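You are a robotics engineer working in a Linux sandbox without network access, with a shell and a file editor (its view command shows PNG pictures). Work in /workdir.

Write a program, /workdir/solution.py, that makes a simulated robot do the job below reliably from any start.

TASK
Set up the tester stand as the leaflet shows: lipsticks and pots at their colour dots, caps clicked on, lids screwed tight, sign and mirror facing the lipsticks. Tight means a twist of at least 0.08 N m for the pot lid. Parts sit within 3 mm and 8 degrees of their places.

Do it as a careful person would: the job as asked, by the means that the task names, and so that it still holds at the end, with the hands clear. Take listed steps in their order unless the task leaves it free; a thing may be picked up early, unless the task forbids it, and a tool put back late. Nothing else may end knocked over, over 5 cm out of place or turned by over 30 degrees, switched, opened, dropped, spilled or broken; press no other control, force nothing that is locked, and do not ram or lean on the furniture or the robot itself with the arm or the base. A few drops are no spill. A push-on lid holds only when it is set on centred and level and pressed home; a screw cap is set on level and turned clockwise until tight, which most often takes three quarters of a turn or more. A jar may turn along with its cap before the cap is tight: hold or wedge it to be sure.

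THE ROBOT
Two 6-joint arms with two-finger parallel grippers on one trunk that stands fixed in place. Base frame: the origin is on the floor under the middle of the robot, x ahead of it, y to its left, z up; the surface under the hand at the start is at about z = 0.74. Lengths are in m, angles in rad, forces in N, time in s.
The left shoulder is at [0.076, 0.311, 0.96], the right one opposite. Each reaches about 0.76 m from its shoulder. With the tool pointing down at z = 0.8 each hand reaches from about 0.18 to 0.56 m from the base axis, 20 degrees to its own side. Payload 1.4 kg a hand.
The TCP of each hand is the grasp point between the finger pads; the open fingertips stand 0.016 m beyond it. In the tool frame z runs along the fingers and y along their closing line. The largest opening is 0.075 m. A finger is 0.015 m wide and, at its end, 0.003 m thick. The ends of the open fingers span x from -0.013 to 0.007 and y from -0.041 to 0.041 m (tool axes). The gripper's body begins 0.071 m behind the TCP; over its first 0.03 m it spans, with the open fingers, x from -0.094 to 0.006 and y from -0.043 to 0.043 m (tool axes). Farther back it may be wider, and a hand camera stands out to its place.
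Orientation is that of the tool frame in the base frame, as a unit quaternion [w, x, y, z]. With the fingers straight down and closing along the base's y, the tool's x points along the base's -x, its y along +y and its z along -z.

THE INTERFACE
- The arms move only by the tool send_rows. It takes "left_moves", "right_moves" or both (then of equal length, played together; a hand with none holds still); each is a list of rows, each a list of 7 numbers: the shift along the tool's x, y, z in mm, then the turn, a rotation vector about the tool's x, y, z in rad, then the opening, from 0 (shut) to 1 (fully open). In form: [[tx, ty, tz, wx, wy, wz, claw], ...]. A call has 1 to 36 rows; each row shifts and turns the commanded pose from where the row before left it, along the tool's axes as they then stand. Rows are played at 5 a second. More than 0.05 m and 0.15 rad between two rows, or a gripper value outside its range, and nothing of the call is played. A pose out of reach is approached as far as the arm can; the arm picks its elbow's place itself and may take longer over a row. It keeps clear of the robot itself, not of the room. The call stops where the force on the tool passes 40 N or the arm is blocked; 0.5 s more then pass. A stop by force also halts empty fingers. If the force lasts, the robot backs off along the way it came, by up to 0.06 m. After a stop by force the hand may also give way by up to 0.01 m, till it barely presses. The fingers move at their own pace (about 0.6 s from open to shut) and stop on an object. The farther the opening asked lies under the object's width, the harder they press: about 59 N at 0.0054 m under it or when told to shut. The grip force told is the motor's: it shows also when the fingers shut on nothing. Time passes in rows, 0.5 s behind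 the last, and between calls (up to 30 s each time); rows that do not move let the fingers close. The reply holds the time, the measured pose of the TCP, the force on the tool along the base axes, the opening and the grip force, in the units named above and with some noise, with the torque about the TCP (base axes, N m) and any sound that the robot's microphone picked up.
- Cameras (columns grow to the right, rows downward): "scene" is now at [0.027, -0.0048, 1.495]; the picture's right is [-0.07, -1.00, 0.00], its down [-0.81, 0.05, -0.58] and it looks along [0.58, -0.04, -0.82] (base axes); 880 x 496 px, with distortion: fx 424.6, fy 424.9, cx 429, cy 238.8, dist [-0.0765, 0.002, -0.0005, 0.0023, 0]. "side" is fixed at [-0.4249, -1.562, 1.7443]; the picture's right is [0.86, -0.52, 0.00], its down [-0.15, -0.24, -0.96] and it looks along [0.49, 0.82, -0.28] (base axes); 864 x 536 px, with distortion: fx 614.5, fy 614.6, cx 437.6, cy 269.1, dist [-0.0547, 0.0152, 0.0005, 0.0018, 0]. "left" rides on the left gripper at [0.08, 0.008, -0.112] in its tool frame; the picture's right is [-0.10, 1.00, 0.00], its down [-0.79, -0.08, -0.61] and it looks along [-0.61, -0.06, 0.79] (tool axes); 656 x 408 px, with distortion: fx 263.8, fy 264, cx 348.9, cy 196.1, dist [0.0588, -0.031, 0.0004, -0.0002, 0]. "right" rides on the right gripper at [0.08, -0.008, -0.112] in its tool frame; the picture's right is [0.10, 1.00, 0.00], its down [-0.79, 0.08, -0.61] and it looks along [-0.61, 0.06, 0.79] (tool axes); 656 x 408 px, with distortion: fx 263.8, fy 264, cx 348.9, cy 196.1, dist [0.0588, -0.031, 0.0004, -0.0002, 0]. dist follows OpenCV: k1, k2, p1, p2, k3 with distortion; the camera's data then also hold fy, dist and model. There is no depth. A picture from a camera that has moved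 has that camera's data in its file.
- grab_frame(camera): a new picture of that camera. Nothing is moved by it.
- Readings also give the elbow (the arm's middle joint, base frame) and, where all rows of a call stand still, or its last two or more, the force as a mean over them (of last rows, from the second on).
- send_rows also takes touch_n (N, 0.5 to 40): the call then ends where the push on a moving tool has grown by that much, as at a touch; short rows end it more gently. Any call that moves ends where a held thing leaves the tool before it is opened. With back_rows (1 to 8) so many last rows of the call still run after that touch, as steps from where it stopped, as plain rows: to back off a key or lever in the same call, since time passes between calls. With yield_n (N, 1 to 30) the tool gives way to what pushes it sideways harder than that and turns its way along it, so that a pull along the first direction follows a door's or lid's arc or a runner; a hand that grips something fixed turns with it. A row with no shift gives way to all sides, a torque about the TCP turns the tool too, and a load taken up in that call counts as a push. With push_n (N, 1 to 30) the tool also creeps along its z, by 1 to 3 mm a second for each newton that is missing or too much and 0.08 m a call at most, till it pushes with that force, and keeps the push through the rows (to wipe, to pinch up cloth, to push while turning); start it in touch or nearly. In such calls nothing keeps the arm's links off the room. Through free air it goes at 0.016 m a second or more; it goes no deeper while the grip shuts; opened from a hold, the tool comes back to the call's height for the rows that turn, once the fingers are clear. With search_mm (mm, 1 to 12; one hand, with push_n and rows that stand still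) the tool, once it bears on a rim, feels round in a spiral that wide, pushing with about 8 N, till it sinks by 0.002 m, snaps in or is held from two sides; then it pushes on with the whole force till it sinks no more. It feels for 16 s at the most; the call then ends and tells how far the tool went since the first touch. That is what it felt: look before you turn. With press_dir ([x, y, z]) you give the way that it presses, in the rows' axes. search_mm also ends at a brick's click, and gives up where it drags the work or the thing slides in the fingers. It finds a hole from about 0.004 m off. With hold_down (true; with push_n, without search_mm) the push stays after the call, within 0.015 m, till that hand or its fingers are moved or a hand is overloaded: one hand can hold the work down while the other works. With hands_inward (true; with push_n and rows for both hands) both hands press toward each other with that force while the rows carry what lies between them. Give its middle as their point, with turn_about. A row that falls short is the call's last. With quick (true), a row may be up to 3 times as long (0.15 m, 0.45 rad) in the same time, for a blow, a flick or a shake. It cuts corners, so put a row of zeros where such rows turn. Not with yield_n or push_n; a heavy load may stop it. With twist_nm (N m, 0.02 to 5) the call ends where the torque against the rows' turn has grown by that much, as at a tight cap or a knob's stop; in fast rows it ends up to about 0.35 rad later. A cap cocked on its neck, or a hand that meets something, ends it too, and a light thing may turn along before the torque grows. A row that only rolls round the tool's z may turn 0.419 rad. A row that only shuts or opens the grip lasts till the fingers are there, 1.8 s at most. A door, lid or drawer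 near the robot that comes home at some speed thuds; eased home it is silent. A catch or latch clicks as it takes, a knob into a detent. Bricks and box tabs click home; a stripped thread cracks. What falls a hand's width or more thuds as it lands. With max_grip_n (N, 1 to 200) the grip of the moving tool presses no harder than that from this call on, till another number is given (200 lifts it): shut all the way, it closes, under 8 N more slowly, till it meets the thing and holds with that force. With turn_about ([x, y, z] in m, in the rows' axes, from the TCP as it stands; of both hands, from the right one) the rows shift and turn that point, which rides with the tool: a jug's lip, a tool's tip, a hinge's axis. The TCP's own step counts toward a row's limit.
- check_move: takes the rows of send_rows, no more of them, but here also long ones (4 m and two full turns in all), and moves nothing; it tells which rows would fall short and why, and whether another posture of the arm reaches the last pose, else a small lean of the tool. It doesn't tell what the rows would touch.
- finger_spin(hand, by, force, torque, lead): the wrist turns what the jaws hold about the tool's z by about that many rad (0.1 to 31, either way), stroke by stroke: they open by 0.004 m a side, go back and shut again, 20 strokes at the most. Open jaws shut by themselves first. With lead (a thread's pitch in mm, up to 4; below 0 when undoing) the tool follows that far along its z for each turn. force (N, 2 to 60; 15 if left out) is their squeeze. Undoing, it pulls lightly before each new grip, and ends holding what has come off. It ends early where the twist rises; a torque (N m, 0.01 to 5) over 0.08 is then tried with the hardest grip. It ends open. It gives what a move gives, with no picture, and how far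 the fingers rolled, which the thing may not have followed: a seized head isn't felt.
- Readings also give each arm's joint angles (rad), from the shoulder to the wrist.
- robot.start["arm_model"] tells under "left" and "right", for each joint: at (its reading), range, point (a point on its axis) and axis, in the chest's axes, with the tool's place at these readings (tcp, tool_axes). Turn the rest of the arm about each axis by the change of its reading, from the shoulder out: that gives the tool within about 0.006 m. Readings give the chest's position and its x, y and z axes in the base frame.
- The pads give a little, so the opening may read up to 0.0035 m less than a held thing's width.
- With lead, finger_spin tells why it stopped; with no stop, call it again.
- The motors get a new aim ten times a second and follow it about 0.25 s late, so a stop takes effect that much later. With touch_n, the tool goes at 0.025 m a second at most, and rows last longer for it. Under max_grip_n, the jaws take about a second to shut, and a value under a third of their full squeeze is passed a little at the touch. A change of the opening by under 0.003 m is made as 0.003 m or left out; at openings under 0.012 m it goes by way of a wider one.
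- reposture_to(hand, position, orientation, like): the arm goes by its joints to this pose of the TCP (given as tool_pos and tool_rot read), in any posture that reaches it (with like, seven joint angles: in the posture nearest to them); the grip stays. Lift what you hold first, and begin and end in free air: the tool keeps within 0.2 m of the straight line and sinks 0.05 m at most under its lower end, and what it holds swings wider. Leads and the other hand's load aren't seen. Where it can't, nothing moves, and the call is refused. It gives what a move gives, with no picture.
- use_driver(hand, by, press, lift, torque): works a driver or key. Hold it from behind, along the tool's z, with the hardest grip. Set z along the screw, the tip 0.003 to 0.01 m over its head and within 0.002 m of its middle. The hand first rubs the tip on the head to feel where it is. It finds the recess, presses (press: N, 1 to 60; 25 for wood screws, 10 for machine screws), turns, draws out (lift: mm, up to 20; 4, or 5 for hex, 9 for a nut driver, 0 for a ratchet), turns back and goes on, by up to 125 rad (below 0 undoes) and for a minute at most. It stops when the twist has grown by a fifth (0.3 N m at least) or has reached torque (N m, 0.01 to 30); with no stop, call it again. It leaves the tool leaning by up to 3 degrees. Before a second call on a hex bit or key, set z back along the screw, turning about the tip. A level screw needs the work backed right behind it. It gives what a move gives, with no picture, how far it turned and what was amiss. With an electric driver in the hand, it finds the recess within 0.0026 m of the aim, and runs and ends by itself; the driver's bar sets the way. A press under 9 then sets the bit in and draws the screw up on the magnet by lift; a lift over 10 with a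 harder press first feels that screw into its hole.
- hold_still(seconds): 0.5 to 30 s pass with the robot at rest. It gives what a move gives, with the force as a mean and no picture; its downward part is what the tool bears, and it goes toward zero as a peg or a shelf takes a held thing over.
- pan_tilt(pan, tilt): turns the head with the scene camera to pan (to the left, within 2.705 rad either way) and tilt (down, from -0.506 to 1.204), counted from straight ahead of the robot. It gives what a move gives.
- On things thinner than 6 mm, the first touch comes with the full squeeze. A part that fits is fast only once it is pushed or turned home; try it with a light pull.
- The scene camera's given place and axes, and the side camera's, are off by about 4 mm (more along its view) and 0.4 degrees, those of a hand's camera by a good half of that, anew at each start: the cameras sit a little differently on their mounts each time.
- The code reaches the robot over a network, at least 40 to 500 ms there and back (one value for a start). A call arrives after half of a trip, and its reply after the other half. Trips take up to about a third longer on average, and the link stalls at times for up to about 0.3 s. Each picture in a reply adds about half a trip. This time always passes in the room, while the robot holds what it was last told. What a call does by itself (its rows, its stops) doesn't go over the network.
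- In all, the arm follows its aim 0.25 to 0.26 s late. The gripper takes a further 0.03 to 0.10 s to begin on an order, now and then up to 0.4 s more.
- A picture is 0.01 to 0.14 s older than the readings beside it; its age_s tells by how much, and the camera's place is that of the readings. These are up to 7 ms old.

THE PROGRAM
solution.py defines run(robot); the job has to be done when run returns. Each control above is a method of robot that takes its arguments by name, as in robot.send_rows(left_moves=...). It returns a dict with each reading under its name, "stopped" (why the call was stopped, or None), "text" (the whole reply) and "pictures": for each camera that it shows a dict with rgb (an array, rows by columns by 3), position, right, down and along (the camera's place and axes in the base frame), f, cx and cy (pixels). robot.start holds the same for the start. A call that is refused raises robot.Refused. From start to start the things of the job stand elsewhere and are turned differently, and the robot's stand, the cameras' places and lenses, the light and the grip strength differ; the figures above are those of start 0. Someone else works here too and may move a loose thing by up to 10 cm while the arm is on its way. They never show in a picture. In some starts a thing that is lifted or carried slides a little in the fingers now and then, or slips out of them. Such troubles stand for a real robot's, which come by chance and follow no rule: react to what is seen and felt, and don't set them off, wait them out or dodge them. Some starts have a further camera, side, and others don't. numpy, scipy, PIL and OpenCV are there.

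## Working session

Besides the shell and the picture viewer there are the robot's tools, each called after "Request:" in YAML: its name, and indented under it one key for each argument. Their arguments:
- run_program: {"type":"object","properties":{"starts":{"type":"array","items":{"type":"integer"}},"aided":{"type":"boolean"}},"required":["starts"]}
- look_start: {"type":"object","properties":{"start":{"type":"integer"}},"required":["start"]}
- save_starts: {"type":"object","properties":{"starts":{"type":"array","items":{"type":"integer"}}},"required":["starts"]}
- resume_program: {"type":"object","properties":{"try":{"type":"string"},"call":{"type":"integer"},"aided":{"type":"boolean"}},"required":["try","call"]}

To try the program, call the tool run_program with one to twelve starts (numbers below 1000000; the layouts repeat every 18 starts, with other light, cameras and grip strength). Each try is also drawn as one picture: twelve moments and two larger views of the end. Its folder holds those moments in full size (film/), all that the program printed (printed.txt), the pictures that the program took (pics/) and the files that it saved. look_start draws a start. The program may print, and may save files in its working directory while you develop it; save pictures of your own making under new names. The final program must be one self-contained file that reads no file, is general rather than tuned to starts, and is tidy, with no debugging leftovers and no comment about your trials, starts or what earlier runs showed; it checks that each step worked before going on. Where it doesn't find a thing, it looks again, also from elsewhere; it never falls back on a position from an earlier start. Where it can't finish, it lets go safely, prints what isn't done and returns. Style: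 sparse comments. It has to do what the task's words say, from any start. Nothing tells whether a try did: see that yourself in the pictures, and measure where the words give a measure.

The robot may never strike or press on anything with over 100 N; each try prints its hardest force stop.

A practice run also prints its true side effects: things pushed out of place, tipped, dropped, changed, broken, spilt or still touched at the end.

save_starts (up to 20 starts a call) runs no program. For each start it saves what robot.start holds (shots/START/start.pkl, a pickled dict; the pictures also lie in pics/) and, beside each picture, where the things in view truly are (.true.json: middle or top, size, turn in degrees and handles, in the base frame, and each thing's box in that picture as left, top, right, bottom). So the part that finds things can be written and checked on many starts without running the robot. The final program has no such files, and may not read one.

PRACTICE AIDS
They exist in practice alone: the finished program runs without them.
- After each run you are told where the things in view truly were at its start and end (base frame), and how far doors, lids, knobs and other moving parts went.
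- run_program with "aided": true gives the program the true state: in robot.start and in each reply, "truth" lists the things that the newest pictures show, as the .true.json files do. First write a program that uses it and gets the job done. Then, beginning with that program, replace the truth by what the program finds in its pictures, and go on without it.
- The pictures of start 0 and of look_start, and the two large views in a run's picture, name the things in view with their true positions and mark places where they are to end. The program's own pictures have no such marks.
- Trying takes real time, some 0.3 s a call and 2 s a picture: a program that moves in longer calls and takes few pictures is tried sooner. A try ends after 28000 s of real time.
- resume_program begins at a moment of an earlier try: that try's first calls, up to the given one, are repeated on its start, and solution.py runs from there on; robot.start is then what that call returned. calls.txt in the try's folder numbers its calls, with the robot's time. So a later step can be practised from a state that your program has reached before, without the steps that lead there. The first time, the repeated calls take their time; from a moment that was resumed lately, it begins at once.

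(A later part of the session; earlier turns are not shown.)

```bash
cd /workdir; cat src/l_fit.py src/m_job.py src/z_dev.py
```

```text
# ---------------------------------------------------------------- seating parts

STROKE = 3.6


class Mouth:
    """Where a point of a held part's foot first meets its seat, and the tool's poses about that place (in mm)."""

    def __init__(self, job, arm, seat, spin, point=np.zeros(3)):
        self.job, self.arm, self.point = job, arm, frame(point)
        self.rim = seat.T @ upright(0, 0, seat.depth, spin) @ self.point
        self.T = job.table.stand @ self.rim

    def look(self):
        self.T = self.job.see_stand(self.job.see_hold(self.arm) if self.arm.held else self.arm.look()) @ self.rim

    def at(self, up, aside=np.zeros(3), turn=np.zeros(3)):
        return frame(self.T[:3, 3] + (aside + up * EZ) * MM, rot(turn) @ self.T[:3, :3]) @ inv(self.arm.hold @ self.point)

    def offset(self):
        return (self.arm.pose() @ self.arm.hold @ self.point - self.T)[:3, 3] / MM

    def height(self):
        return self.offset()[2]

    def report(self, tag):
        print("   ", tag, self.offset().round(1), (rotvec((self.arm.pose() @ self.arm.hold)[:3, :3] @ self.T[:3, :3].T) * 1e3).round(0), self.arm.force, self.arm.width)


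class Fitter(Hands):
    def reach(self, arm, seat):
        """How many mm the held part goes in before the fingers have to let go."""
        return min(seat.depth, apply(inv(arm.hold), hand_points(round(arm.width, 3)))[:, 2].min() - 2.5 * MM) / MM

    def tipping(self, arm, mouth, angle):
        """The side toward which the held part is best tipped over its seat, and that turn."""
        bearing = heading(arm.base - mouth.T[:3, 3])
        if not arm.held.shape.round:
            bearing -= wrap(bearing - heading(mouth.T[:3, 0]) - np.pi / 4, np.pi / 2)
        obstacles, options = self.table.obstacles(arm.held), [(9, EX, np.zeros(3))]
        for quarters, share in itertools.product((0, 2, 1, -1), (1, 0.6, 0.3)):
            side = rot((bearing + quarters * np.pi / 2) * EZ)[:, 0]
            tip = np.cross(EZ, side) * angle * share
            if all(arm.joints(mouth.at(up, turn=tip)) is not None for up in (-6, 10)):
                gap = clearance(apply(mouth.at(-6, turn=tip), hand_points(round(arm.width, 3))), obstacles, 0.007)
                options.append((0.1 * (quarters != 0) + 0.1 * (quarters % 2) - share - 150 * gap, side, tip))
        return min(options, key=lambda option: option[0])[1:]

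    def insert(self, arm, seat, spin):
        """Dips the foot's low edge into the seat, shoves it against the wall there, and rights the part as it sinks."""
        mouth = Mouth(self, arm, seat, spin)
        side, tip = self.tipping(arm, mouth, min(0.2, 0.005 / arm.width))
        self.travel(arm, mouth.at(18, -3.5 * side, tip))
        for short in (3.5, 3.5, 5.5, 2, 4.5, 3):
            mouth.look()
            arm.move([mouth.at(7, -short * side, tip)], CREEP, learn=True)
            arm.move([mouth.at(-2, -short * side, tip)], CREEP)
            mouth.report("touch")
            if mouth.height() > -2.2:
                shove, down = arm.wrist_step(0.85 * arm.width * side), arm.nearest(mouth.at(-5, turn=tip)) - arm.nearest(mouth.at(0, turn=tip))
                arm.send([arm.command + a * shove + b * down
                          for a, b in ((0.4, 0), (0.7, 0), (1, 0), (1, 0), (1, 0.5), (1, 1), (1, 1), (0.5, 1), (0.2, 1))])
                mouth.report("shoved")
            if mouth.height() < -2.2:
                reach = self.reach(arm, seat)
                arm.move([mouth.at(-min(8, reach), turn=tip / 2), mouth.at(-reach - 0.5)], CREEP)
                mouth.report("end")
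                if mouth.height() < -0.6 * reach:
                    return
            print("RETRY")
            arm.move([shifted(arm.pose(), 0.01 * EZ), mouth.at(18, -3.5 * side, tip)], SLOW)
        raise Setback("the %s does not go in" % seat.kind.name)

    def slot_in(self, arm, seat, spin):
        """Lands one corner of the plate on the rail, shoves it into the slot and to the slot's end, and lowers the rest."""
        half, end = seat.kind.shape.size[0] / 2, np.sign(arm.hold[0, 0])
        mouth = Mouth(self, arm, seat, spin, end * half * EX)
        along, side = end * mouth.T[:3, 0], -mouth.T[:3, 1]
        dip, tip = np.cross(EZ, along) * 0.006 / half, np.cross(EZ, side) * 0.22
        for short in (4, 5, 3, 6, 2, 4):
            self.travel(arm, mouth.at(25, -35 * side))
            mouth.look()
            self.see_plate(arm)
            aside = -short * side - 5 * along
            arm.line(mouth.at(20, aside, dip + tip))
            mouth.look()
            arm.move([mouth.at(9, aside, dip + tip)], CREEP, learn=True)
            mouth.report("hover")
            arm.move([mouth.at(-5, aside, dip + tip)], CREEP)
            mouth.report("touch")
            shove = arm.wrist_step(0.014 * side)
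            way = [(-5, -5, dip + tip, 1), (-7, -5, dip + tip / 2, 0.7), (-10, -5, dip, 0.3), (-10, -5, dip, 0)]
            for up, back, turn, share in way:
                arm.drive([arm.nearest(mouth.at(up, back * along, turn)) + share * shove], CREEP)
                mouth.report("shoved")
            if mouth.height() < -5:
                arm.move([mouth.at(-11, 4 * along, dip)], CREEP)
                mouth.report("end")
                arm.move([mouth.at(-13, 3 * along, dip / 2), mouth.at(-15, 2 * along)], CREEP)
                mouth.report("level")
                arm.move([mouth.at(-seat.depth / MM - 3)], CREEP)
                mouth.report("home")
                if (arm.pose() @ arm.hold - mouth.T)[2, 3] < -0.009:
                    return
            print("RETRY")
            arm.line(shifted(arm.pose(), 0.03 * EZ), CREEP)
        raise Setback("the %s does not go in" % seat.kind.name)

    def wound_back(self, arm, seat):
        """The mouth of a lid's seat, turned so that the wrist has a whole stroke before it."""
        mouths = [Mouth(self, arm, seat, spin) for spin in np.arange(0, 2 * np.pi, 0.05)]
        return min(mouths, key=lambda mouth: 9 if (q := arm.joints(mouth.at(0))) is None else abs(arm.side * q[5] + STROKE / 2))

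    def start_thread(self, arm, seat, spin):
        mouth = self.wound_back(arm, seat)
        for _ in range(4):
            self.travel(arm, mouth.at(20))
            mouth.look()
            arm.move([mouth.at(7)], CREEP, learn=True)
            mouth.look()
            arm.line(mouth.at(3), CREEP)
            mouth.report("hover")
            arm.move([mouth.at(-7)], CREEP)
            mouth.report("down")
            arm.move([mouth.at(-7 - 0.45 * turn, turn=-turn * EZ) for turn in np.linspace(0.3, STROKE, 12)], SLOW)
            mouth.report("turned")
            if mouth.height() < -1.8:
                return
            print("RETRY")
        raise Setback("the lid does not find its thread")

    def tighten(self, arm, seat):
        """Turns the lid on, stroke by stroke, until the wrist trails by what a twist of some 0.2 N m takes."""
        arm.hold = inv(Grasp(*LIDS.holds[0], pointing(0, 0)).square)
        mouth = self.wound_back(arm, seat)
        for _ in range(5):
            arm.opening = 0.05
            self.travel(arm, mouth.at(20))
            mouth.look()
            arm.move([mouth.at(5, turn=0.02 * EZ)], SLOW)
            friction = arm.side * (arm.q - arm.command)[5]
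            arm.line(mouth.at(-3.5))
            turn = strain = 0
            if abs(arm.grip(0, 30) - LID.size[0]) < 1.8 * MM:
                mouth.report("gripped")
                while turn < STROKE and strain < 0.03:
                    turn += 0.25 if strain < 0.016 else 0.1
                    arm.move([mouth.at(-4.5, turn=-turn * EZ)], SLOW)
                    strain = max(strain - 0.004, arm.side * (arm.command - arm.q)[5] - friction)
                    if strain > 0.017: print("      ", round(turn, 2), round(strain * 1e3), arm.reply[arm.name + "_wrist_torque"][2], mouth.offset().round(1))
            print("    stroke", turn, round(friction * 1e3), round(strain * 1e3), arm.width)
            self.release(arm, 0.05)
            if strain >= 0.03:
                return
        raise Setback("the lid does not get tight")

    def press_on(self, arm, seat, spin):
        """Threads the cap over the stick and its tube, and pushes until it is heard to snap."""
        mouth, snaps = Mouth(self, arm, seat, spin), arm.snaps
        for _ in range(4):
            self.travel(arm, mouth.at(22))
            mouth.look()
            arm.move([mouth.at(8)], CREEP, learn=True)
            mouth.look()
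            for depth in (14, 27, 36, 43):
                arm.line(mouth.at(-depth), CREEP)
                mouth.report(depth)
                if mouth.height() > 9 - depth:
                    break
            if mouth.height() < -31:
                arm.grip(0)
                for force in (10, 16, 20, 24, 28):
                    if arm.snaps == snaps:
                        arm.push(-force * EZ)
                        mouth.report(force)
                if arm.snaps > snaps:
                    return
            print("RETRY")
            arm.line(mouth.at(10), CREEP)
        raise Setback("the cap does not snap on")


# ---------------------------------------------------------------- the job

class Job(Fitter):
    def __init__(self, robot):
        super().__init__(robot)
        self.tight = set()

    def prepare(self):
        for arm in self.arms.values():
            arm.anchor()
            arm.opening = OPEN
            self.park(arm)
        view = self.locate_stand()
        for name, arm in self.arms.items():
            self.sight_fingers(arm)
            self.sight_stand(arm, SIGHTS)
            self.survey(arm, [kind for kind in KINDS if kind.hand == name], [view])

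    def shift_stand(self, goal):
        plans = [plan for arm in self.arms.values() if (plan := plan_shift(self.table, arm, goal))]
        if not plans:
            raise Setback("the stand is out of reach")
        cost, arm, path, grip, opening, width = min(plans, key=lambda plan: plan[0])
        print("stand grip", arm.name, cost, grip[:3, 3], np.degrees(np.arccos(-grip[2, 2])), width)
        arm.opening = opening
        self.travel(arm, shifted(path[0] @ grip, 0.03 * EZ))
        for height in (0.018, 0):
            arm.line(shifted(self.see_stand(arm.look()) @ grip, height * EZ))
        self.see_stand(arm.look())
        try:
            if abs(arm.grip(0) - width) > 0.005:
                raise Setback("the grip missed the stand")
            arm.line(shifted(arm.pose(), 0.016 * EZ))
            arm.move([shifted(T @ grip, 0.018 * EZ) for T in path[1:]], 0.02)
        finally:
            self.descend(arm, arm.pose()[2, 3] - grip[2, 3] - TABLE)
            self.release(arm, opening)

    def bring_stand(self):
        goal = work_place(self.table)
        for _ in range(5):
            off = untwist(inv(goal) @ self.table.stand)
            print("stand off", off)
            if norm(off[:2]) < 0.02 and abs(off[5]) < 0.12:
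                break
            try:
                self.shift_stand(goal)
            except Setback as setback:
                print(setback)
            self.locate_stand()
        for arm in self.arms.values():
            self.sight_stand(arm, SIGHTS[:3])

    def in_seat(self, part, view):
        """Whether the view shows the part in its seat."""
        seat = part.seat
        T = self.see_stand(view) @ inv(self.table.stand) @ part.T
        shape = part.shape if seat.beneath else part.shape.sunk(seat.depth)
        seen, score = fit_shape(shape, self.table.unhidden(view, part), T, np.eye(3), (0.0007, 0.0007, 0.01), (0.02, 0.02, 0.02))
        print("seated", part.kind.name, round(score, 2), ((seen - T)[:3, 3] * 1e3).round(1), seen[:2, 2].round(3))
        return score > 0.2 and abs((seen - T)[2, 3]) < 0.004

    def fit(self, arm, seat, spin):
        """Brings the held part into the seat; as long as it stays in the hand, a setback is tried again."""
        way = {LIDS: self.start_thread, CAPS: self.press_on, THE_SIGN: self.slot_in, THE_MIRROR: self.slot_in}
        for tries_left in (2, 1, 0):
            try:
                return way.get(seat.kind, self.insert)(arm, seat, spin)
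            except Setback as setback:
                print("SETBACK in fit:", setback)
                if not tries_left or not self.holds_on(arm):
                    raise
                self.locate_stand()

    def place(self, arm, part, seat, plan):
        """Moves the part to its seat, or to where it can be taken better."""
        _, grasp, goal, final = self.take(arm, part, seat, plan)
        if not final:
            return self.set_down(arm, goal)
        spin = heading((inv(self.table.stand) @ goal)[:3, 0])
        self.fit(arm, seat, spin)
        self.release(arm, round(grasp.width + 0.009, 3))
        part.T, part.seat = self.table.stand @ seat.T @ upright(0, 0, 0, spin), seat
        self.in_seat(part, arm.look())

    def bring(self, arm, part, seat, plan):
        for _ in range(4):
            print("=====", seat.kind.name, arm.name, "call", len(self.robot.log) - 1, self.robot.clock)
            self.place(arm, part, seat, plan)
            plan = not part.seat and Planner(self.table, arm, part).plan(seat)
            if not plan:
                break

    def choose(self, seats):
        """The arm, part, seat and plan of the easiest move toward one of these seats."""
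        best = None
        for arm in sorted(self.arms.values(), key=lambda arm: arm.name != seats[0].kind.hand):
            for kind, seat in {seat.kind: seat for seat in seats[::-1]}.items():
                for part in sorted(self.table.loose(kind), key=lambda part: norm(part.middle() - arm.base)):
                    plan = Planner(self.table, arm, part).plan(seat)
                    if plan and (not best or plan[0] < best[3][0]):
                        best = arm, part, seat, plan
                    if best and best[3][0] < 1.2:
                        return best
            if best:
                return best
        return None

    def look_again(self, kind):
        """Puts down what a hand still holds, and finds the stand and the loose parts on this kind's side anew."""
        places = [arm.held.middle() for arm in self.arms.values() if arm.held]
        for arm in self.arms.values():
            self.put_aside(arm)
        view = self.locate_stand()
        self.survey(self.arms[kind.hand], [other for other in KINDS if other.hand == kind.hand], [view], places)

    def make_room(self, kind):
        """Lets the mirror wait in the sign's slot if it hides or hems in a part."""
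        mirror = self.table.loose(THE_MIRROR)
        if kind.hand == THE_MIRROR.hand and mirror and not self.table.sitter(STEPS[-1][0]) and (choice := self.choose([SPARE_SLOT])):
            self.bring(*choice)
        self.look_again(kind)

    def fill(self, seats):
        """Fills the seats, looking again after a setback and where no part can be found or reached."""
        remedies, kind, unsure = [self.look_again, self.make_room], seats[0].kind, seats[0].kind is CAPS
        for _ in range(2 * len(seats) + 12):
            loose_lids = [seat for seat in seats if kind is LIDS and self.table.sitter(seat) and seat not in self.tight]
            wanted = [seat for seat in seats if not self.table.sitter(seat) and (not seat.beneath or self.table.sitter(seat.beneath))]
            if not wanted and not loose_lids:
                return
            try:
                if unsure:
                    self.look_again(kind)
                    unsure = False
                    mark(self)
                elif loose_lids:
                    self.tighten(self.arms[kind.hand], loose_lids[0])
                    self.tight.add(loose_lids[0])
                elif choice := self.choose(wanted):
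                    self.bring(*choice)
                elif remedies:
                    print("NO CHOICE", [seat.kind.name for seat in wanted])
                    mark(self)
                    remedies.pop(0)(kind)
                else:
                    return
            except Setback as setback:
                print("SETBACK", setback, "call", len(self.robot.log) - 1)
                unsure = True

    def undone(self):
        seats = [seat for step in STEPS for seat in step]
        if not self.table:
            return ["everything"]
        return ([seat.kind.name + " not in place" for seat in seats if not self.table.sitter(seat)]
                + ["lid not tight" for seat in seats if seat.kind is LIDS and self.table.sitter(seat) and seat not in self.tight])

    def clear_hands(self):
        for arm in self.arms.values():
            for action in (self.put_aside, self.park):
                try:
                    action(arm)
                except (Setback, self.robot.Refused) as trouble:
                    print("While clearing the hands:", trouble)


def run(robot):
    job = Job(robot)
    try:
        job.prepare()
        job.bring_stand()
        for seats in STEPS * 2:
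            mark(job)
            job.fill(seats)
    except (Setback, robot.Refused) as trouble:
        print("Had to stop:", trouble)
    job.clear_hands()
    say("Not done: " + "; ".join(job.undone()) if job.undone() else "The tester stand is set up.")
_print, _dbg, _rec = print, None, [None]


def print(*a):
    global _dbg
    _dbg = _dbg or open('dbg.txt', 'w')
    _print(*a, file=_dbg, flush=True)


class Recorder:
    """Development only: keeps every call and reply."""
    def __init__(s, robot):
        s.robot, s.Refused, s.log = robot, robot.Refused, []
        s.start, s.clock = robot.start, robot.start['clock']
        s.truth = robot.start.get('truth')
        s.log.append(('start', {}, s.pack(robot.start)))
    def pack(s, r):
        r = dict(r)
        r['pictures'] = {c: {**p, 'rgb': cv2.imencode('.png', p['rgb'])[1]} for c, p in (r.get('pictures') or {}).items() if c != 'side'}
        return r
    def __getattr__(s, name):
        def call(**k):
            try: r = getattr(s.robot, name)(**k)
            except s.Refused as e:
                print('REFUSED', name, e); raise
            s.log.append((name, k, s.pack(r)))
            if r.get('truth') and k.get('camera') == 'scene': s.truth = r['truth']
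            s.clock = r.get('clock', getattr(s, 'clock', 0))
            if r.get('stopped'): print('STOPPED', len(s.log) - 1, r['stopped'])
            if 'out of reach' in r['text']: print('SHORT', len(s.log) - 1, [l for l in r['text'].split('\n') if 'out of reach' in l][0][55:])
            for line in r['text'].split('\n'):
                if 'sound' in line or 'hear' in line: print('SOUND', len(s.log) - 1, line)
            return r
        return call


_run = run


def run(robot):
    import pickle, traceback, time
    np.set_printoptions(precision=4, suppress=True, linewidth=170)
    rec = _rec[0] = Recorder(robot)
    try:
        _run(rec)
    except Exception:
        print(traceback.format_exc()); _print(traceback.format_exc()[-600:])
    finally:
        print('cpu', round(time.process_time()), 'calls', len(rec.log))
        pickle.dump(rec.log, open('log.pkl', 'wb'))


def say(*a):
    print(*a); _print(*a)


_marks = [None]


def mark(job):
    n = getattr(job, 'base', 0) + len(job.robot.log) - 1
    if n != _marks[0]:
        _marks[0] = n; save_state(job, 'c%04d' % n)


def keep_views(views):
    import pickle
    with open('views.pkl', 'ab') as f:
        pickle.dump((len(_rec[0].log) - 1, [{**{k: x for k, x in v.__dict__.items() if k not in ('rgb', 'free')}, 'png': cv2.imencode('.png', v.rgb)[1], 'free': cv2.imencode('.png', v.free)[1]} for v in views]), f)


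def save_state(job, name):
    import pickle
    t, seats = job.table, [s for step in STEPS for s in step] + [SPARE_SLOT]
    pickle.dump(dict(new=True, tight=[seats.index(s) for s in job.tight],
        arms={h: dict(x=a.x, lag=a.lag, command=a.command, opening=a.opening, q=a.q, width=a.width, sightings=job.sightings[a],
                      held=a.held and t.parts.index(a.held), hold=getattr(a, 'hold', None), grasped=getattr(a, 'grasped', None), aim=a.aim) for h, a in job.arms.items()},
        base=getattr(job, 'base', 0) + len(job.robot.log) - 1, active=job.active and job.active.name, head=job.head, stands=job.stands,
        table={k: v for k, v in t.__dict__.items() if k != 'parts'},
        parts=[(p.kind.name, p.T, p.seat and seats.index(p.seat)) for p in t.parts]), open(name + '.state', 'wb'))
    print('STATE', name, 'call', getattr(job, 'base', 0) + len(job.robot.log) - 1, job.robot.clock)


def load_state(job, pattern='*/*'):
    import pickle, glob
    found = [(sum(norm(v['q'] - job.arms[h].q) for h, v in d['arms'].items()), f, d) for f in sorted(glob.glob('/workdir/runs/' + pattern + '.state'))[::-1] for d in [pickle.load(open(f, 'rb'))]]
    gap, f, d = min(found, key=lambda x: x[0])
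    print('LOADED', f, gap)
    job.base = d.get('base', 0)
    seats = [s for step in STEPS for s in step] + [SPARE_SLOT]
    job.tight = {seats[i] for i in d.get('tight', ())}
    t = job.table = Table.__new__(Table)
    t.__dict__.update(d['table']); t.parts = []
    for name, T, seat in d['parts']:
        if name == 'hoop': continue
        t.parts.append(Part([k for k in KINDS if k.name == name][0], T)); t.parts[-1].seat = None if seat is None else seats[seat]
    for h, v in d['arms'].items():
        a = job.arms[h]; a.tune(v['x']); job.sightings[a] = v['sightings']
        a.lag, a.command, a.opening, a.q, a.width, a.hold = v['lag'] if d.get('new') else a.lag, v['command'], v['opening'], v['q'], v['width'], v['hold']
        a.grasped, a.aim = v.get('grasped'), v.get('aim', forward(a.side, a.command))
        a.held = None if v['held'] is None else t.parts[v['held']]
    job.active, job.head, job.stands = job.arms.get(d['active']), d['head'], d['stands']


_fit_shape, _fits = fit_shape, []


def fit_shape(shape, view, T, *a, **k):
    import pickle, inspect
    out = _fit_shape(shape, view, T, *a, **k)
    name = [x.name for x in KINDS if x.shape.bodies is shape.bodies][0]
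    with open('fits.pkl', 'ab') as f:
        pickle.dump(dict(who=inspect.stack(0)[1].function, name=name, T0=T, T=out[0], call=_rec[0] and len(_rec[0].log) - 1,
                         view={k: v for k, v in view.__dict__.items() if k not in ('rgb', 'free')}, free=cv2.imencode('.png', view.free)[1]), f)
    return out
```

```bash
cd /workdir; cat src/c_view.py src/e_parts.py src/e_search.py
```

```text
# ---------------------------------------------------------------- pictures

# along the finger: z, x of its slanted back, its thickness
FINGER = np.array([[16, -4, 3], [3, -14, 4.5], [-12, -25, 7], [-34, -44, 14], [-47, -66, 18], [-56, -94, 21],
                   [-71, -94, 22]]) * MM
FINGER_FRONT = 6 * MM
WOOD = np.array([180, 160, 128])


def sample(image, uv):
    flat = uv.reshape(-1, uv.shape[-2], 2).astype(np.float32)
    values = cv2.remap(image, flat, None, cv2.INTER_LINEAR, borderMode=cv2.BORDER_REPLICATE)
    return values.reshape(uv.shape[:-1] + image.shape[2:])


def balanced(rgb):
    """The picture with its colours scaled so that the table top looks like WOOD."""
    pixels = rgb[::4, ::4].reshape(-1, 3) + 1.0
    green, blue = pixels[:, 1] / pixels[:, 0], pixels[:, 2] / pixels[:, 0]
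    wood = pixels[(np.abs(green - 0.84) < 0.1) & (np.abs(blue - 0.6) < 0.13) & (pixels[:, 0] > 60)]
    if len(wood) < 200:
        return rgb
    bright = wood[wood[:, 0] >= np.median(wood[:, 0])]
    return np.clip(rgb * (WOOD / np.median(bright, 0)).astype(np.float32) + 0.5, 0, 255).astype(np.uint8)


class View:
    """A picture with the pose T of its camera (x right, y down, z ahead)."""

    def __init__(self, picture):
        axes = np.array([picture["right"], picture["down"], picture["along"]]).T
        self.T = frame(picture["position"], rot(rotvec(axes)))
        self.f = np.array([picture["f"], picture.get("fy", picture["f"])])
        self.c = np.array([picture["cx"], picture["cy"]])
        self.dist = picture.get("dist", [0] * 5)
        self.rgb = balanced(picture["rgb"])
        self.free = np.zeros(self.rgb.shape[:2], np.uint8)
        self.free[3:-3, 3:-3] = 1

    def project(self, points):
        Q = (points - self.T[:3, 3]) @ self.T[:3, :3]
        depth = np.maximum(Q[..., 2], 0.01)
        x, y = Q[..., 0] / depth, Q[..., 1] / depth
        k1, k2, p1, p2 = self.dist[:4]
        r = np.minimum(x * x + y * y, 2.6)
        gain = 1 + k1 * r + k2 * r * r + 2 * (p1 * y + p2 * x)
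        return np.stack([x * gain + p2 * r, y * gain + p1 * r], -1) * self.f + self.c

    def sees(self, points):
        return sample(self.free, self.project(points)) > 0

    def hide(self, points, margin=3):
        hull = cv2.convexHull(np.clip(self.project(points), -3000, 3000).astype(np.int32))
        cv2.fillConvexPoly(self.free, hull, 0)
        cv2.polylines(self.free, [hull], True, 0, 2 * margin)

    def copy(self):
        view = copy.copy(self)
        view.free = self.free.copy()
        return view

    def hide_fingers(self):
        for side in (-1, 1):
            for pair in zip(FINGER, FINGER[1:]):
                self.hide(apply(self.tool, np.array([[x, side * (self.width / 2 + y), z] for z, back, thick in pair
                                                     for x in (FINGER_FRONT, back) for y in (0, thick)])), 5)
        body = itertools.product((-0.094, 0.008), (-0.05, 0.05), (-0.06, -0.1))
        self.hide(apply(self.tool, np.array(list(body))))


@functools.lru_cache(6)
def smoothed(view):
    return cv2.GaussianBlur(view.rgb.astype(np.float32), (0, 0), 0.6)


def straight_edge(a, b, bright, count):
    """Rows of point, tangent and the way to the brighter side."""
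    a, b = np.array(a) * MM, np.array(b) * MM
    along = np.linspace(0.1, 0.9, count) if count < 8 else np.linspace(0.04, 0.96, count)
    return np.c_[a + along[:, None] * (b - a), np.tile(np.r_[unit(b - a), bright], (count, 1))]


def round_edge(centre, radius, bright, count):
    a = (np.arange(count) + 0.5) * 2 * np.pi / count
    out = np.c_[np.cos(a), np.sin(a), 0 * a]
    return np.c_[(out * radius + centre) * MM, np.cross(EZ, out), out * bright]


def box_edge(x0, x1, y0, y1, z, bright, nx, ny):
    return np.vstack([straight_edge((x0, y0, z), (x1, y0, z), -bright * EY, nx),
                      straight_edge((x0, y1, z), (x1, y1, z), bright * EY, nx),
                      straight_edge((x0, y0, z), (x0, y1, z), -bright * EX, ny),
                      straight_edge((x1, y0, z), (x1, y1, z), bright * EX, ny)])


def behind_boxes(points, eye, boxes):
    d = eye - points
    d = np.where(np.abs(d) < 1e-9, 1e-9, d)[:, None]
    t0, t1 = (boxes[:, 0] + 2e-4 - points[:, None]) / d, (boxes[:, 1] - 2e-4 - points[:, None]) / d
    enter, leave = np.minimum(t0, t1).max(2), np.maximum(t0, t1).min(2)
    return ((enter < leave) & (leave > 0) & (enter < 1)).any(1)


def image_edges(view, edges, T):
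    uv = view.project(apply(T, edges[:, :3]))
    tangent = unit(view.project(apply(T, edges[:, :3] + 1e-4 * edges[:, 3:6])) - uv)
    normal = tangent[:, ::-1] * (1, -1)
    bright = view.project(apply(T, edges[:, :3] + 1e-4 * edges[:, 6:9])) - uv
    return uv, normal * np.sign((bright * normal).sum(1))[:, None]


def nearest_peak(strength, offsets, reach):
    """For each profile of edge strengths, the offset and height of the peak that is strong and near."""
    inner = strength[:, 1:-1]
    peaks = (inner >= strength[:, 2:]) & (inner >= strength[:, :-2])
    merit = np.where(peaks, np.sqrt(np.maximum(inner, 0)) * np.exp(-0.5 * (offsets[1:-1] / reach) ** 2), 0)
    i, rows = merit.argmax(1) + 1, np.arange(len(merit))
    a, b, c = strength[rows, i - 1], strength[rows, i], strength[rows, i + 1]
    fraction = 0.5 * (a - c) / np.minimum(a - 2 * b + c, -1e-6)
    return offsets[i] + fraction * (offsets[1] - offsets[0]), np.where(merit.max(1) > 0, b, 0)


def edge_misses(view, edges, T, reach):
    """For each edge, how far off it lies in the picture, how strong it is, and how it moves with T."""
    uv, normal = image_edges(view, edges, T)
    offsets = np.arange(-reach - 1, reach + 1.01, 0.5)
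    line = uv[:, None] + offsets[:, None] * normal[:, None]
    profile = sample(smoothed(view), line)
    rise = profile[:, 2:] - profile[:, :-2]
    strength = rise.mean(2)
    if edges.shape[1] > 9:
        paints, gap = edges[:, 9:].astype(int), 1.3 * normal[:, None]
        inside, outside = (likeness(paints, sample(view.rgb, line[:, 1:-1] + way)) for way in (gap, -gap))
        strength = (norm(rise) / 1.7 - 1.5) * np.clip(0.25 + inside - outside, 0, 1)
    miss, height = nearest_peak(strength, offsets[1:-1], reach)
    return np.c_[miss, height, np.stack([((view.project(apply(T @ twist(1e-5 * e), edges[:, :3])) - uv) * normal).sum(1)
                                         for e in np.eye(6)], 1) / 1e-5]


def firmness(sigma):
    return np.diag(np.asarray(sigma) ** -2.0)


def fit_edges(sights, T, prior, stiffness, reaches):
    """Fits a pose to pairs of view and edges; returns it, its information matrix and the share of edges found."""
    for reach in reaches:
        rows = np.vstack([edge_misses(view, edges, T, reach) for view, edges in sights])
        miss, height, J = rows[:, 0], rows[:, 1], rows[:, 2:]
        away, step = untwist(inv(prior) @ T), np.zeros(6)
        for _ in range(5):
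            weight = np.clip((height - 1.5) / 10, 0, 1) / (1 + (4 * (miss - J @ step) / reach) ** 2) ** 2
            H = J.T @ (J * weight[:, None])
            step = np.linalg.solve(H + stiffness, J.T @ (weight * miss) - stiffness @ away)
        T = T @ twist(step)
    return T, H, np.mean((np.abs(miss) < 0.7) & (height > 2.5))


def slide_edges(view, edges, poses, reach):
    """Of the poses, the one whose edges match best after a shift in the picture; and that shift."""
    smooth = cv2.GaussianBlur(np.log(smoothed(view).mean(2) + 20), (0, 0), 1.3)
    gradient = np.dstack([cv2.Sobel(smooth, cv2.CV_32F, 1, 0), cv2.Sobel(smooth, cv2.CV_32F, 0, 1)])
    gradient *= (view.free / (norm(gradient) + 0.25))[..., None]
    gx, gy = np.pad(gradient.transpose(2, 0, 1), ((0, 0), (reach, reach), (reach, reach)))
    size, best = 2 * reach + 1, (-np.inf,)
    for T in poses:
        uv, normal = image_edges(view, edges, T)
        inside = (uv > 0).all(1) & (uv < np.array(view.free.shape[::-1]) - 1).all(1)
        score = np.zeros((size, size), np.float32)
        for (u, v), (a, b) in zip(uv[inside].round().astype(int), normal[inside].tolist()):
            score += a * gx[v:v + size, u:u + size] + b * gy[v:v + size, u:u + size]
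        if score.max() > best[0]:
            best = score.max(), T, np.array(np.unravel_index(score.argmax(), score.shape))[::-1] - reach
    return best[1:]


# ---------------------------------------------------------------- colours and shapes

PAINTS = {
    "red": [(150, 25, 35), (85, 24, 22)], "orange": [(200, 102, 45), (145, 75, 38)],
    "pink": [(195, 110, 150), (130, 68, 80)], "purple": [(82, 36, 98), (46, 24, 46)],
    "brown": [(100, 54, 34), (66, 42, 30)], "green": [(85, 122, 88)], "yellow": [(165, 145, 68)],
    "blue": [(75, 108, 148)], "gold": [(130, 90, 30), (75, 58, 25)],
    "copper": [(112, 70, 58), (70, 48, 46), (175, 125, 115), (42, 28, 26)], "swab": [(125, 120, 115), (200, 198, 195)],
    "white": [(215, 218, 220)], "mat": [(80, 87, 94)], "wood": [(175, 155, 124)], "card": [(112, 98, 72)],
    "black": [(22, 22, 22), (44, 40, 35)], "rose": [(135, 95, 110)], "clear": [], "frost": [], "open": []}
PAINT = {name: i for i, name in enumerate(PAINTS)}


def paint_table():
    """For each paint and each colour of 32 x 32 x 32, how likely the colour shows that paint."""
    def features(rgb):
        r, g, b = np.log(np.asarray(rgb) + 12.0)
        return (r - b) / 2 ** 0.5 + 1j * (r + b - 2 * g) / 6 ** 0.5, (r + g + b) / 3

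    chroma, light = features(np.indices((32, 32, 32)).reshape(3, -1) * 8 + 3.5)
    table = np.zeros((len(PAINTS), len(light)), np.float32)
    for row, tones in zip(table, PAINTS.values()):
        for tone, level in map(features, tones):
            off = (chroma - tone) * np.exp(-1j * np.angle(tone))
            along, across = 0.05 + 0.2 * abs(tone), 0.035 + 0.07 * abs(tone)
            far = (off.real / along) ** 2 + (off.imag / across) ** 2 + ((light - level) / 0.4) ** 2
            row += np.exp(-far / 2) / (along * across) ** 0.5
    weight = np.where(np.arange(len(table)) < PAINT["white"], 0.2, 1)[:, None]
    weight[PAINT["swab"]] = 0.01
    return np.float32(table / (table * (1 - weight) + (table * weight).sum(0) + 0.3))


PAINT_TABLE = paint_table()


def likeness(paint, rgb):
    coarse = (rgb >> 3).astype(np.int32)
    return PAINT_TABLE[paint, coarse[..., 0] << 10 | coarse[..., 1] << 5 | coarse[..., 2]]


def tone(rgb):
    """Lightness and warmth of colours."""
    red, green, blue = np.moveaxis(rgb + np.float32(5), -1, 0)
    return np.log(green), (red - blue) / (red + blue)


def sheen(inside, outside):
    """How much one tone looks like the other seen through clear plastic: greyer on wood, lighter elsewhere."""
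    (light, warm), (light_out, warm_out) = inside, outside
    greyer = np.clip((warm_out - warm) / 0.06, -1, 1) * (light > light_out - 0.3)
    lighter = np.clip((light - light_out) / 0.14, -1, 1) * (warm < np.maximum(warm_out, 0) + 0.03)
    return np.where(warm_out > 0.1, greyer, lighter)


def seen_mean(values, free):
    return (values * free).sum(1) / (free.sum(1) + 2)


CIRCLE = np.array([(np.cos(a), np.sin(a)) for a in np.arange(48) * np.pi / 24])


def oblong(x, y):
    return np.array([(x, y), (-x, y), (-x, -y), (x, -y)], float)


class Shape:
    """Bodies that are each an outline swept along a profile of (scale, z in mm, paint from there on)."""

    def __init__(self, *bodies):
        self.bodies, seams, spots = [], [], []
        for outline, profile in bodies:
            scale, z = np.array([row[:2] for row in profile], float).T
            paints = [PAINT[row[2]] for row in profile[:-1]]
            self.bodies.append((outline, scale * MM, z * MM + np.arange(len(z)) * 1e-9))
            corner = np.dstack([outline * scale[:, None, None], np.tile(z[:, None], len(outline))]) * MM
            onward = np.roll(corner, -1, 1)
            middle = (corner[1:] + corner[:-1] + onward[1:] + onward[:-1]) / 4
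            normal = unit(np.cross(onward[1:] - corner[:-1], corner[1:] - onward[:-1]))
            flat = len(outline) == 4
            for i, j in np.ndindex(middle.shape[:2]):
                lines = [(corner[i, j], corner[i + 1, j], (i, j - 1))]
                if i and (flat or j % 3 == 0):
                    lines.append((corner[i, j], onward[i, j], (i - 1, j)))
                for a, b, other in lines:
                    sharp = normal[i, j] @ normal[other] < 0.8 or paints[i] != paints[other[0]]
                    faces = [np.r_[unit(middle[f] - (a + b) / 2), normal[f], paints[f[0]]] for f in ((i, j), other)]
                    count = int(min(norm(b - a) / (3.5 * MM) + 1, 14))
                    seams += [np.r_[a + (b - a) * (k + 0.5) / count, unit(b - a), sharp, *faces] for k in range(count)]
                if norm(corner[i + 1, j] - corner[i, j]) > 2.5 * MM and (flat or j % 4 == 0):
                    for s, t in itertools.product((0.2, 0.5, 0.8) if flat else (0.5,), (0.3, 0.7)):
                        low, high = corner[i:i + 2, j] * (1 - s) + onward[i:i + 2, j] * s
                        spots.append(np.r_[low + (high - low) * t, normal[i, j], paints[i]])
        self.seams, self.spots = np.array(seams), np.array(spots)
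        self.size = np.abs(self.seams[:, :3]).max(0) * (2, 2, 1)
        self.middle = self.size * EZ / 2
        self.round = all(len(outline) > 4 for outline, _ in bodies)
        self.hull = self.seams[ConvexHull(self.seams[:, :3]).vertices, :3]

    @functools.cache
    def sunk(self, depth):
        """The shape as it shows with its foot hidden this deep."""
        shape = copy.copy(self)
        shape.seams, shape.spots = self.seams[self.seams[:, 2] > depth], self.spots[self.spots[:, 2] > depth]
        return shape

    def shaded(self, points, eye):
        """Whether the shape itself lies between the points and the eye."""
        path = points[:, None] + unit(eye - points)[:, None] * (1.6 ** np.arange(9) * MM)[:, None]
        inside = False
        for outline, scale, z in self.bodies:
            out = norm(path[..., :2]) if len(outline) > 4 else (np.abs(path[..., :2]) / outline[0]).max(-1)
            inside |= (out < 0.97 * np.interp(path[..., 2], z, scale, 0, 0)).any(1)
        return inside

    def outline(self, eye):
        """The edges that show from the eye, and the paint inside each (-1 for a mere crease)."""
        s = self.seams
        first, second = (np.einsum("ij,ij->i", eye - s[:, :3], s[:, k:k + 3]) > 0 for k in (10, 17))
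        keep = (first ^ second) | (first & second & (s[:, 6] > 0))
        s, first, second = s[keep], first[keep], second[keep]
        inside = np.where(first[:, None], s[:, 7:14], s[:, 14:21])
        paint = np.where(first & second & (s[:, 13] == s[:, 20]), -1, inside[:, 6])
        keep = ~self.shaded(s[:, :3], eye)
        return np.c_[s[:, :6], inside[:, :3]][keep], paint[keep].astype(int)

    @functools.cache
    def template(self, direction, distance):
        eye = self.middle + unit(np.array(direction, float)) * 1.3 ** distance
        edges, inner = self.outline(eye)
        painted = (inner >= 0) & (inner != PAINT["open"])
        edges, inner = edges[painted], inner[painted]
        spots = self.spots[(unit(eye - self.spots[:, :3]) * self.spots[:, 3:6]).sum(1) > 0.4]
        spots = spots[~self.shaded(spots[:, :3], eye) & (spots[:, 6] < PAINT["clear"])]
        spots, few = spots[::len(spots) // 24 + 1], slice(None, None, len(edges) // 56 + 1)
        return edges[few], inner[few], spots[:, :3], spots[:, 6].astype(int)

    def match(self, view, R, centres, blur):
        """For the shape's middle at each of the centres: how well the view agrees, and the share of it in sight."""
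        eye = (view.T[:3, 3] - centres.mean(0)) @ R
        if self.round:
            R, eye = R @ rot(heading(eye) * EZ), np.array([np.hypot(eye[0], eye[1]), 0, eye[2]])
        edges, inner, spots, paints = self.template(tuple(np.round(unit(eye) * 16)), round(np.log(norm(eye)) / 0.262))
        feet = centres - R @ self.middle
        gap = image_edges(view, edges, frame(feet.mean(0), R))[1] * (1.1 + blur * view.f[0] / norm(eye))
        uv = view.project(np.vstack([edges[:, :3], spots]) @ R.T + feet[:, None])
        uv, on = uv[:, :len(edges)], uv[:, len(edges):]
        free = sample(view.free, uv)
        score = seen_mean(self.rim(view, inner, uv, gap), free)
        if len(spots):
            score = 0.6 * score + 0.4 * seen_mean(likeness(paints, sample(view.rgb, on)), sample(view.free, on))
        return score, free.mean(1)

    def rim(self, view, paints, uv, gap):
        inside, outside = sample(view.rgb, uv + gap), sample(view.rgb, uv - gap)
        contrast = np.minimum(norm(inside - np.float32(outside)) / 140, 0.35)
        return 0.65 * (likeness(paints, inside) - likeness(paints, outside)) + contrast

    def score(self, views, R, centres, blur=0.0):
        scores, shares = np.array([self.match(view, R, centres, blur) for view in views]).transpose(1, 0, 2)
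        return (scores * shares).sum(0) / (shares.sum(0) + 0.1)

    def height(self, R):
        """How high the middle is when the shape rests on a level surface."""
        return ((self.middle - self.hull) @ R[2]).max()


class Clear(Shape):
    """A clear tube with a frosted top and a gold ring that shows through it."""

    def outline(self, eye):
        edges, paints = super().outline(eye)
        ring = round_edge((0, 0, 1.2), 9.3, 1, 16)
        keep = (paints != PAINT["open"]) | (edges[:, 2] < 1 * MM)
        return np.vstack([edges[keep], ring]), np.r_[paints[keep], [PAINT["gold"]] * len(ring)]

    def rim(self, view, paints, uv, gap):
        tones = [tone(sample(view.rgb, uv + k * gap)) for k in (-2, -0.7, 0, 0.7, 2)]
        warm = np.array([warmth for _, warmth in tones])
        ring = np.clip((warm[1:4].max(0) - (warm[0] + warm[4]) / 2) / 0.06 - 0.3, -0.3, 1)
        return np.where(paints == PAINT["gold"], ring, sheen(tone(sample(view.rgb, uv + gap)), tone(sample(view.rgb, uv - gap))))


class Plate(Shape):
    """A plate with a coloured border whose lower edge is hidden in a slot."""

    def __init__(self, width, paint):
        super().__init__(slab(width, 4, 100, paint))
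        self.spots = self.spots[:0]

    def outline(self, eye):
        edges, paints = super().outline(eye)
        keep = (edges[:, 2] > 1 * MM) | (np.abs(edges[:, 4]) > 0.9)
        return edges[keep], paints[keep]


def slab(x, y, z, paint):
    return oblong(x / 2, y / 2), [(0, 0, paint), (1, 0, paint), (1, z, paint), (0, z)]


def lipstick(shade):
    return Shape((CIRCLE, [(0, 0, shade), (7.8, 0, shade), (9.3, 1.5, shade), (9.3, 26.6, "gold"), (9.4, 29, shade),
                           (9.3, 30, "open"), (7.4, 30, "gold"), (7.4, 48, "open"), (5.7, 48, shade), (5.7, 60, shade),
                           (4.85, 64.5, shade), (2, 68, shade), (0, 68)]))


def pot(shade):
    return Shape(slab(35.6, 35.6, 27, shade), (CIRCLE, [(14.8, 27, shade), (13.6, 34.6, shade), (12.4, 35.6, "white"), (0, 35.6)]))


LID = Shape((CIRCLE, [(0, 0, "gold"), (17.4, 0, "gold"), (17.3, 12, "gold"), (15.8, 13.4, "gold"), (0, 13.4)]))
CUP = Shape((CIRCLE, [(0, 0, "copper"), (16.5, 0, "copper"), (16.5, 50, "copper"), (11, 50, "open"),
                      (12, 62, "swab"), (13, 67, "swab"), (0, 69)]))
CAP = Clear((CIRCLE, [(0, 0, "open"), (10, 0, "open"), (10, 2.4, "clear"), (10, 43, "frost"), (0, 43)]))
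SIGN, MIRROR = Plate(150, "rose"), Plate(80, "black")
MAT, BIN = Shape(slab(220, 250, 6, "mat")), Shape(slab(210, 280, 90, "card"))
LEAFLET, STAND = Shape(slab(420, 4, 300, "white")), Shape(slab(280, 150, 32, "white"))


# ---------------------------------------------------------------- finding things

def lattice(reach, step, dimensions=2):
    line = np.arange(-round(reach / step), round(reach / step) + 1) * step
    return np.array([p + (0,) * (3 - dimensions) for p in itertools.product(line, repeat=dimensions)])


def posed(shape, centre, R):
    return frame(centre - R @ shape.middle, R)


def find_fixture(view, shape, around, reach, lean=0.0, turns=(0,)):
    """Pose of a large thing that stands on the table, about square to the robot."""
    centre, yaw = np.r_[around[:2], 0], -np.pi / 2
    for step, turns in ((0.008, turns), (0.004, (-0.02, 0, 0.02)), (0.002, (-0.01, 0, 0.01)), (0.001, (0,))):
        options = []
        for turn in turns:
            R = rot((yaw + turn) * EZ) @ rot(-lean * EX)
            centres = lattice(reach, step) + (*centre[:2], TABLE + shape.height(R))
            scores = shape.score([view], R, centres, step / 2)
            options.append((scores.max(), centres[scores.argmax()], yaw + turn, R))
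        score, centre, yaw, R = max(options, key=lambda option: option[0])
        reach = 2 * step
    return posed(shape, centre, R), score


def find_mats(view):
    floor = Floor(6 * MM)
    image = likeness(PAINT["mat"], sample(view.rgb, floor.pixels(view, TABLE)))
    guesses = [next(floor.best(image, framed(0.125, 0.11, 0.02), 0.15, [0], floor.xy[..., 1] * side < -0.08))
               for side in (-1, 1)]
    return [find_fixture(view, MAT, guess[1:3], 0.016, turns=(-0.08, -0.04, 0, 0.04, 0.08))[0] for guess in guesses]


def level(mats, points):
    """Height of the table or the mat under the points."""
    on = [(np.abs(apply(inv(mat), points)[..., :2]) < MAT.size[:2] / 2 + 2 * MM).all(-1) for mat in mats]
    return TABLE + MAT.size[2] * np.any(on, 0)


def clue_map(views, floor, paint, height):
    """Where, at this height over the table, the views agree on the paint."""
    total, count = 0.3 * np.log(0.08), 0.3
    for view in views:
        uv = floor.pixels(view, TABLE + height)
        rgb, free = sample(view.rgb, uv), np.float32(sample(view.free, uv))
        image = likeness(PAINT[paint], rgb)
        if paint == "clear":
            share = cv2.GaussianBlur(free, (0, 0), 4) + 0.001
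            around = [cv2.GaussianBlur(channel * free, (0, 0), 4) / share for channel in tone(rgb)]
            image = np.maximum(sheen(tone(rgb), around), 0)
        weight = cv2.GaussianBlur(free, (0, 0), 1.3) / (1 + (norm(floor.xy - view.T[:2, 3]) / (view.T[2, 3] - TABLE)) ** 4)
        total, count = total + weight * np.log(cv2.GaussianBlur(image * free, (0, 0), 1.3) + 0.08), count + weight
    return np.exp(total / count) - 0.08


def likely_spots(views, clue, obstacles, count):
    """The likeliest places of a thing of one paint, at one of some heights, with a second paint close by."""
    (paint, heights, partner), floor = clue, Floor(4 * MM, x=(0.2, 0.8))
    score = np.max([clue_map(views, floor, paint, height) for height in heights], 0)
    if partner:
        score *= cv2.dilate(clue_map(views, floor, partner, 0.02), np.ones((11, 11))) + 0.02
    points = np.dstack([floor.xy, np.full(score.shape, TABLE + 0.018)])
    for obstacle in obstacles:
        score *= distances(points, obstacle) > 0.003
    for _ in range(count):
        xy = floor.xy[np.unravel_index(score.argmax(), score.shape)]
        yield xy
        score[norm(floor.xy - xy) < 0.022] = 0


def best_views(views, point, count):
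    around = point + lattice(0.02, 0.02)
    merit = [view.sees(around).mean() ** 2 * view.f[0] / (norm(point - view.T[:3, 3]) + 0.15)
             * ((point - view.T[:3, 3]) @ view.T[:3, 2] > 0.05) for view in views]
    return [views[i] for i in np.argsort(merit)[::-1][:count] if merit[i] > 0]


def attitude(bearing, tilt):
    return rot(bearing * EZ) @ rot(tilt * EY)


def climb(shape, views, mats, centre, angles, step, leaning):
    """Improves the place of a resting thing and each of its angles."""
    def best(angles, reach):
        R, centres = attitude(*angles), centre + lattice(reach, step)
        centres[:, 2] = level(mats, centre) + shape.height(R)
        scores = shape.score(views, R, centres, step / 2)
        return scores.max(), centres[scores.argmax()], angles

    score, centre, angles = best(angles, 2 * step)
    for k in [0] * bool(not shape.round or abs(np.sin(angles[1])) > 0.01) + [1] * leaning:
        for sign in (-1, 1):
            for _ in range(4):
                option = best(angles + sign * np.eye(2)[k] * step * 50, step)
                if option[0] < score + 0.002:
                    break
                score, centre, angles = option
    return score - 0.04 * leaning, centre, angles, leaning


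def search(shape, views, mats, xy, tilts, reach=0.02):
    """The score and the pose of the shape, resting in its best way near xy."""
    centre = np.r_[xy, TABLE + 0.02]
    views, options = best_views(views, centre, 5), []
    if not views:
        return 0.0, None
    for tilt in tilts:
        bearings = np.arange(0, 360, 30) if tilt % 180 else [0] if shape.round else np.arange(0, 90, 15)
        for bearing in bearings:
            R = attitude(*np.radians((bearing, tilt)))
            centres = lattice(reach, 0.004 if tilt % 180 else 0.003) + centre
            centres[:, 2] = level(mats, centres) + shape.height(R)
            scores = shape.score(views[:3], R, centres, 0.002)
            options.append((scores.max(), centres[scores.argmax()], np.radians((bearing, tilt)), tilt % 90 > 0))
    ranked = sorted(options[1:], key=lambda option: -option[0])
    options = [climb(shape, views, mats, centre, angles, 0.002, leaning)
               for _, centre, angles, leaning in options[:1] + ranked[:3]]
    _, centre, angles, leaning = max(options, key=lambda option: option[0])
    score, centre, angles, _ = climb(shape, views, mats, centre, angles, 0.001, leaning)
    return score, posed(shape, centre, attitude(*angles))


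def find_plate(shape, views, around, reach):
    centre, yaw = apply(around, shape.middle), heading(around[:3, 0])
    views = best_views(views, centre, 4)
    for step, turn in ((0.003, 0.06), (0.001, 0.02)):
        centres = centre + lattice(reach, step)
        scores = np.array([shape.score(views, rot((yaw + k * turn) * EZ), centres, step / 3) for k in (-1, 0, 1)])
        k, i = np.unravel_index(scores.argmax(), scores.shape)
        centre, yaw, reach = centres[i], yaw + (k - 1) * turn, step
    return scores.max(), posed(shape, centre, rot(yaw * EZ))


def fit_shape(shape, view, prior, axes, shift, turn):
    """The pose near the prior that the view shows, and its score. Shift and turn tell how freely the shape may
    move along and about the axes."""
    shifts = np.array(list(itertools.product(*(np.arange(-8, 8.1) * MM if s > 0.0015 else [0] for s in shift)))) @ axes.T
    freest, centre, options = np.argmax(turn), apply(prior, shape.middle), []
    for angle in np.arange(-3, 4) * 0.05 if turn[freest] > 0.02 else [0]:
        R = rot(axes[:, freest] * angle) @ prior[:3, :3]
        scores = shape.score([view], R, centre + shifts) - 5 * norm(shifts) - 0.3 * abs(angle)
        options.append((scores.max(), posed(shape, centre + shifts[scores.argmax()], R)))
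    T = max(options, key=lambda option: option[0])[1]
    if isinstance(shape, Clear):
        return T, shape.score([view], T[:3, :3], apply(T, shape.middle[None]))[0]
    edges, paints = shape.outline(apply(inv(T), view.T[:3, 3]))
    edges = np.c_[edges, paints][view.sees(apply(T, edges[:, :3])) & (paints >= 0)]
    if len(edges) < 10:
        return prior, 0.0
    edges[:, :3] -= shape.middle
    ways = np.kron(np.eye(2), prior[:3, :3].T @ axes)
    stiffness = ways @ firmness(np.r_[shift, turn]) @ ways.T + np.diag([0] * 5 + [1e8 * shape.round])
    middle = frame(shape.middle)
    T = fit_edges([(view, edges)], T @ middle, prior @ middle, stiffness, (2.5, 2, 1.5, 1.5))[0] @ inv(middle)
    return T, shape.score([view], T[:3, :3], apply(T, shape.middle[None]))[0]
```

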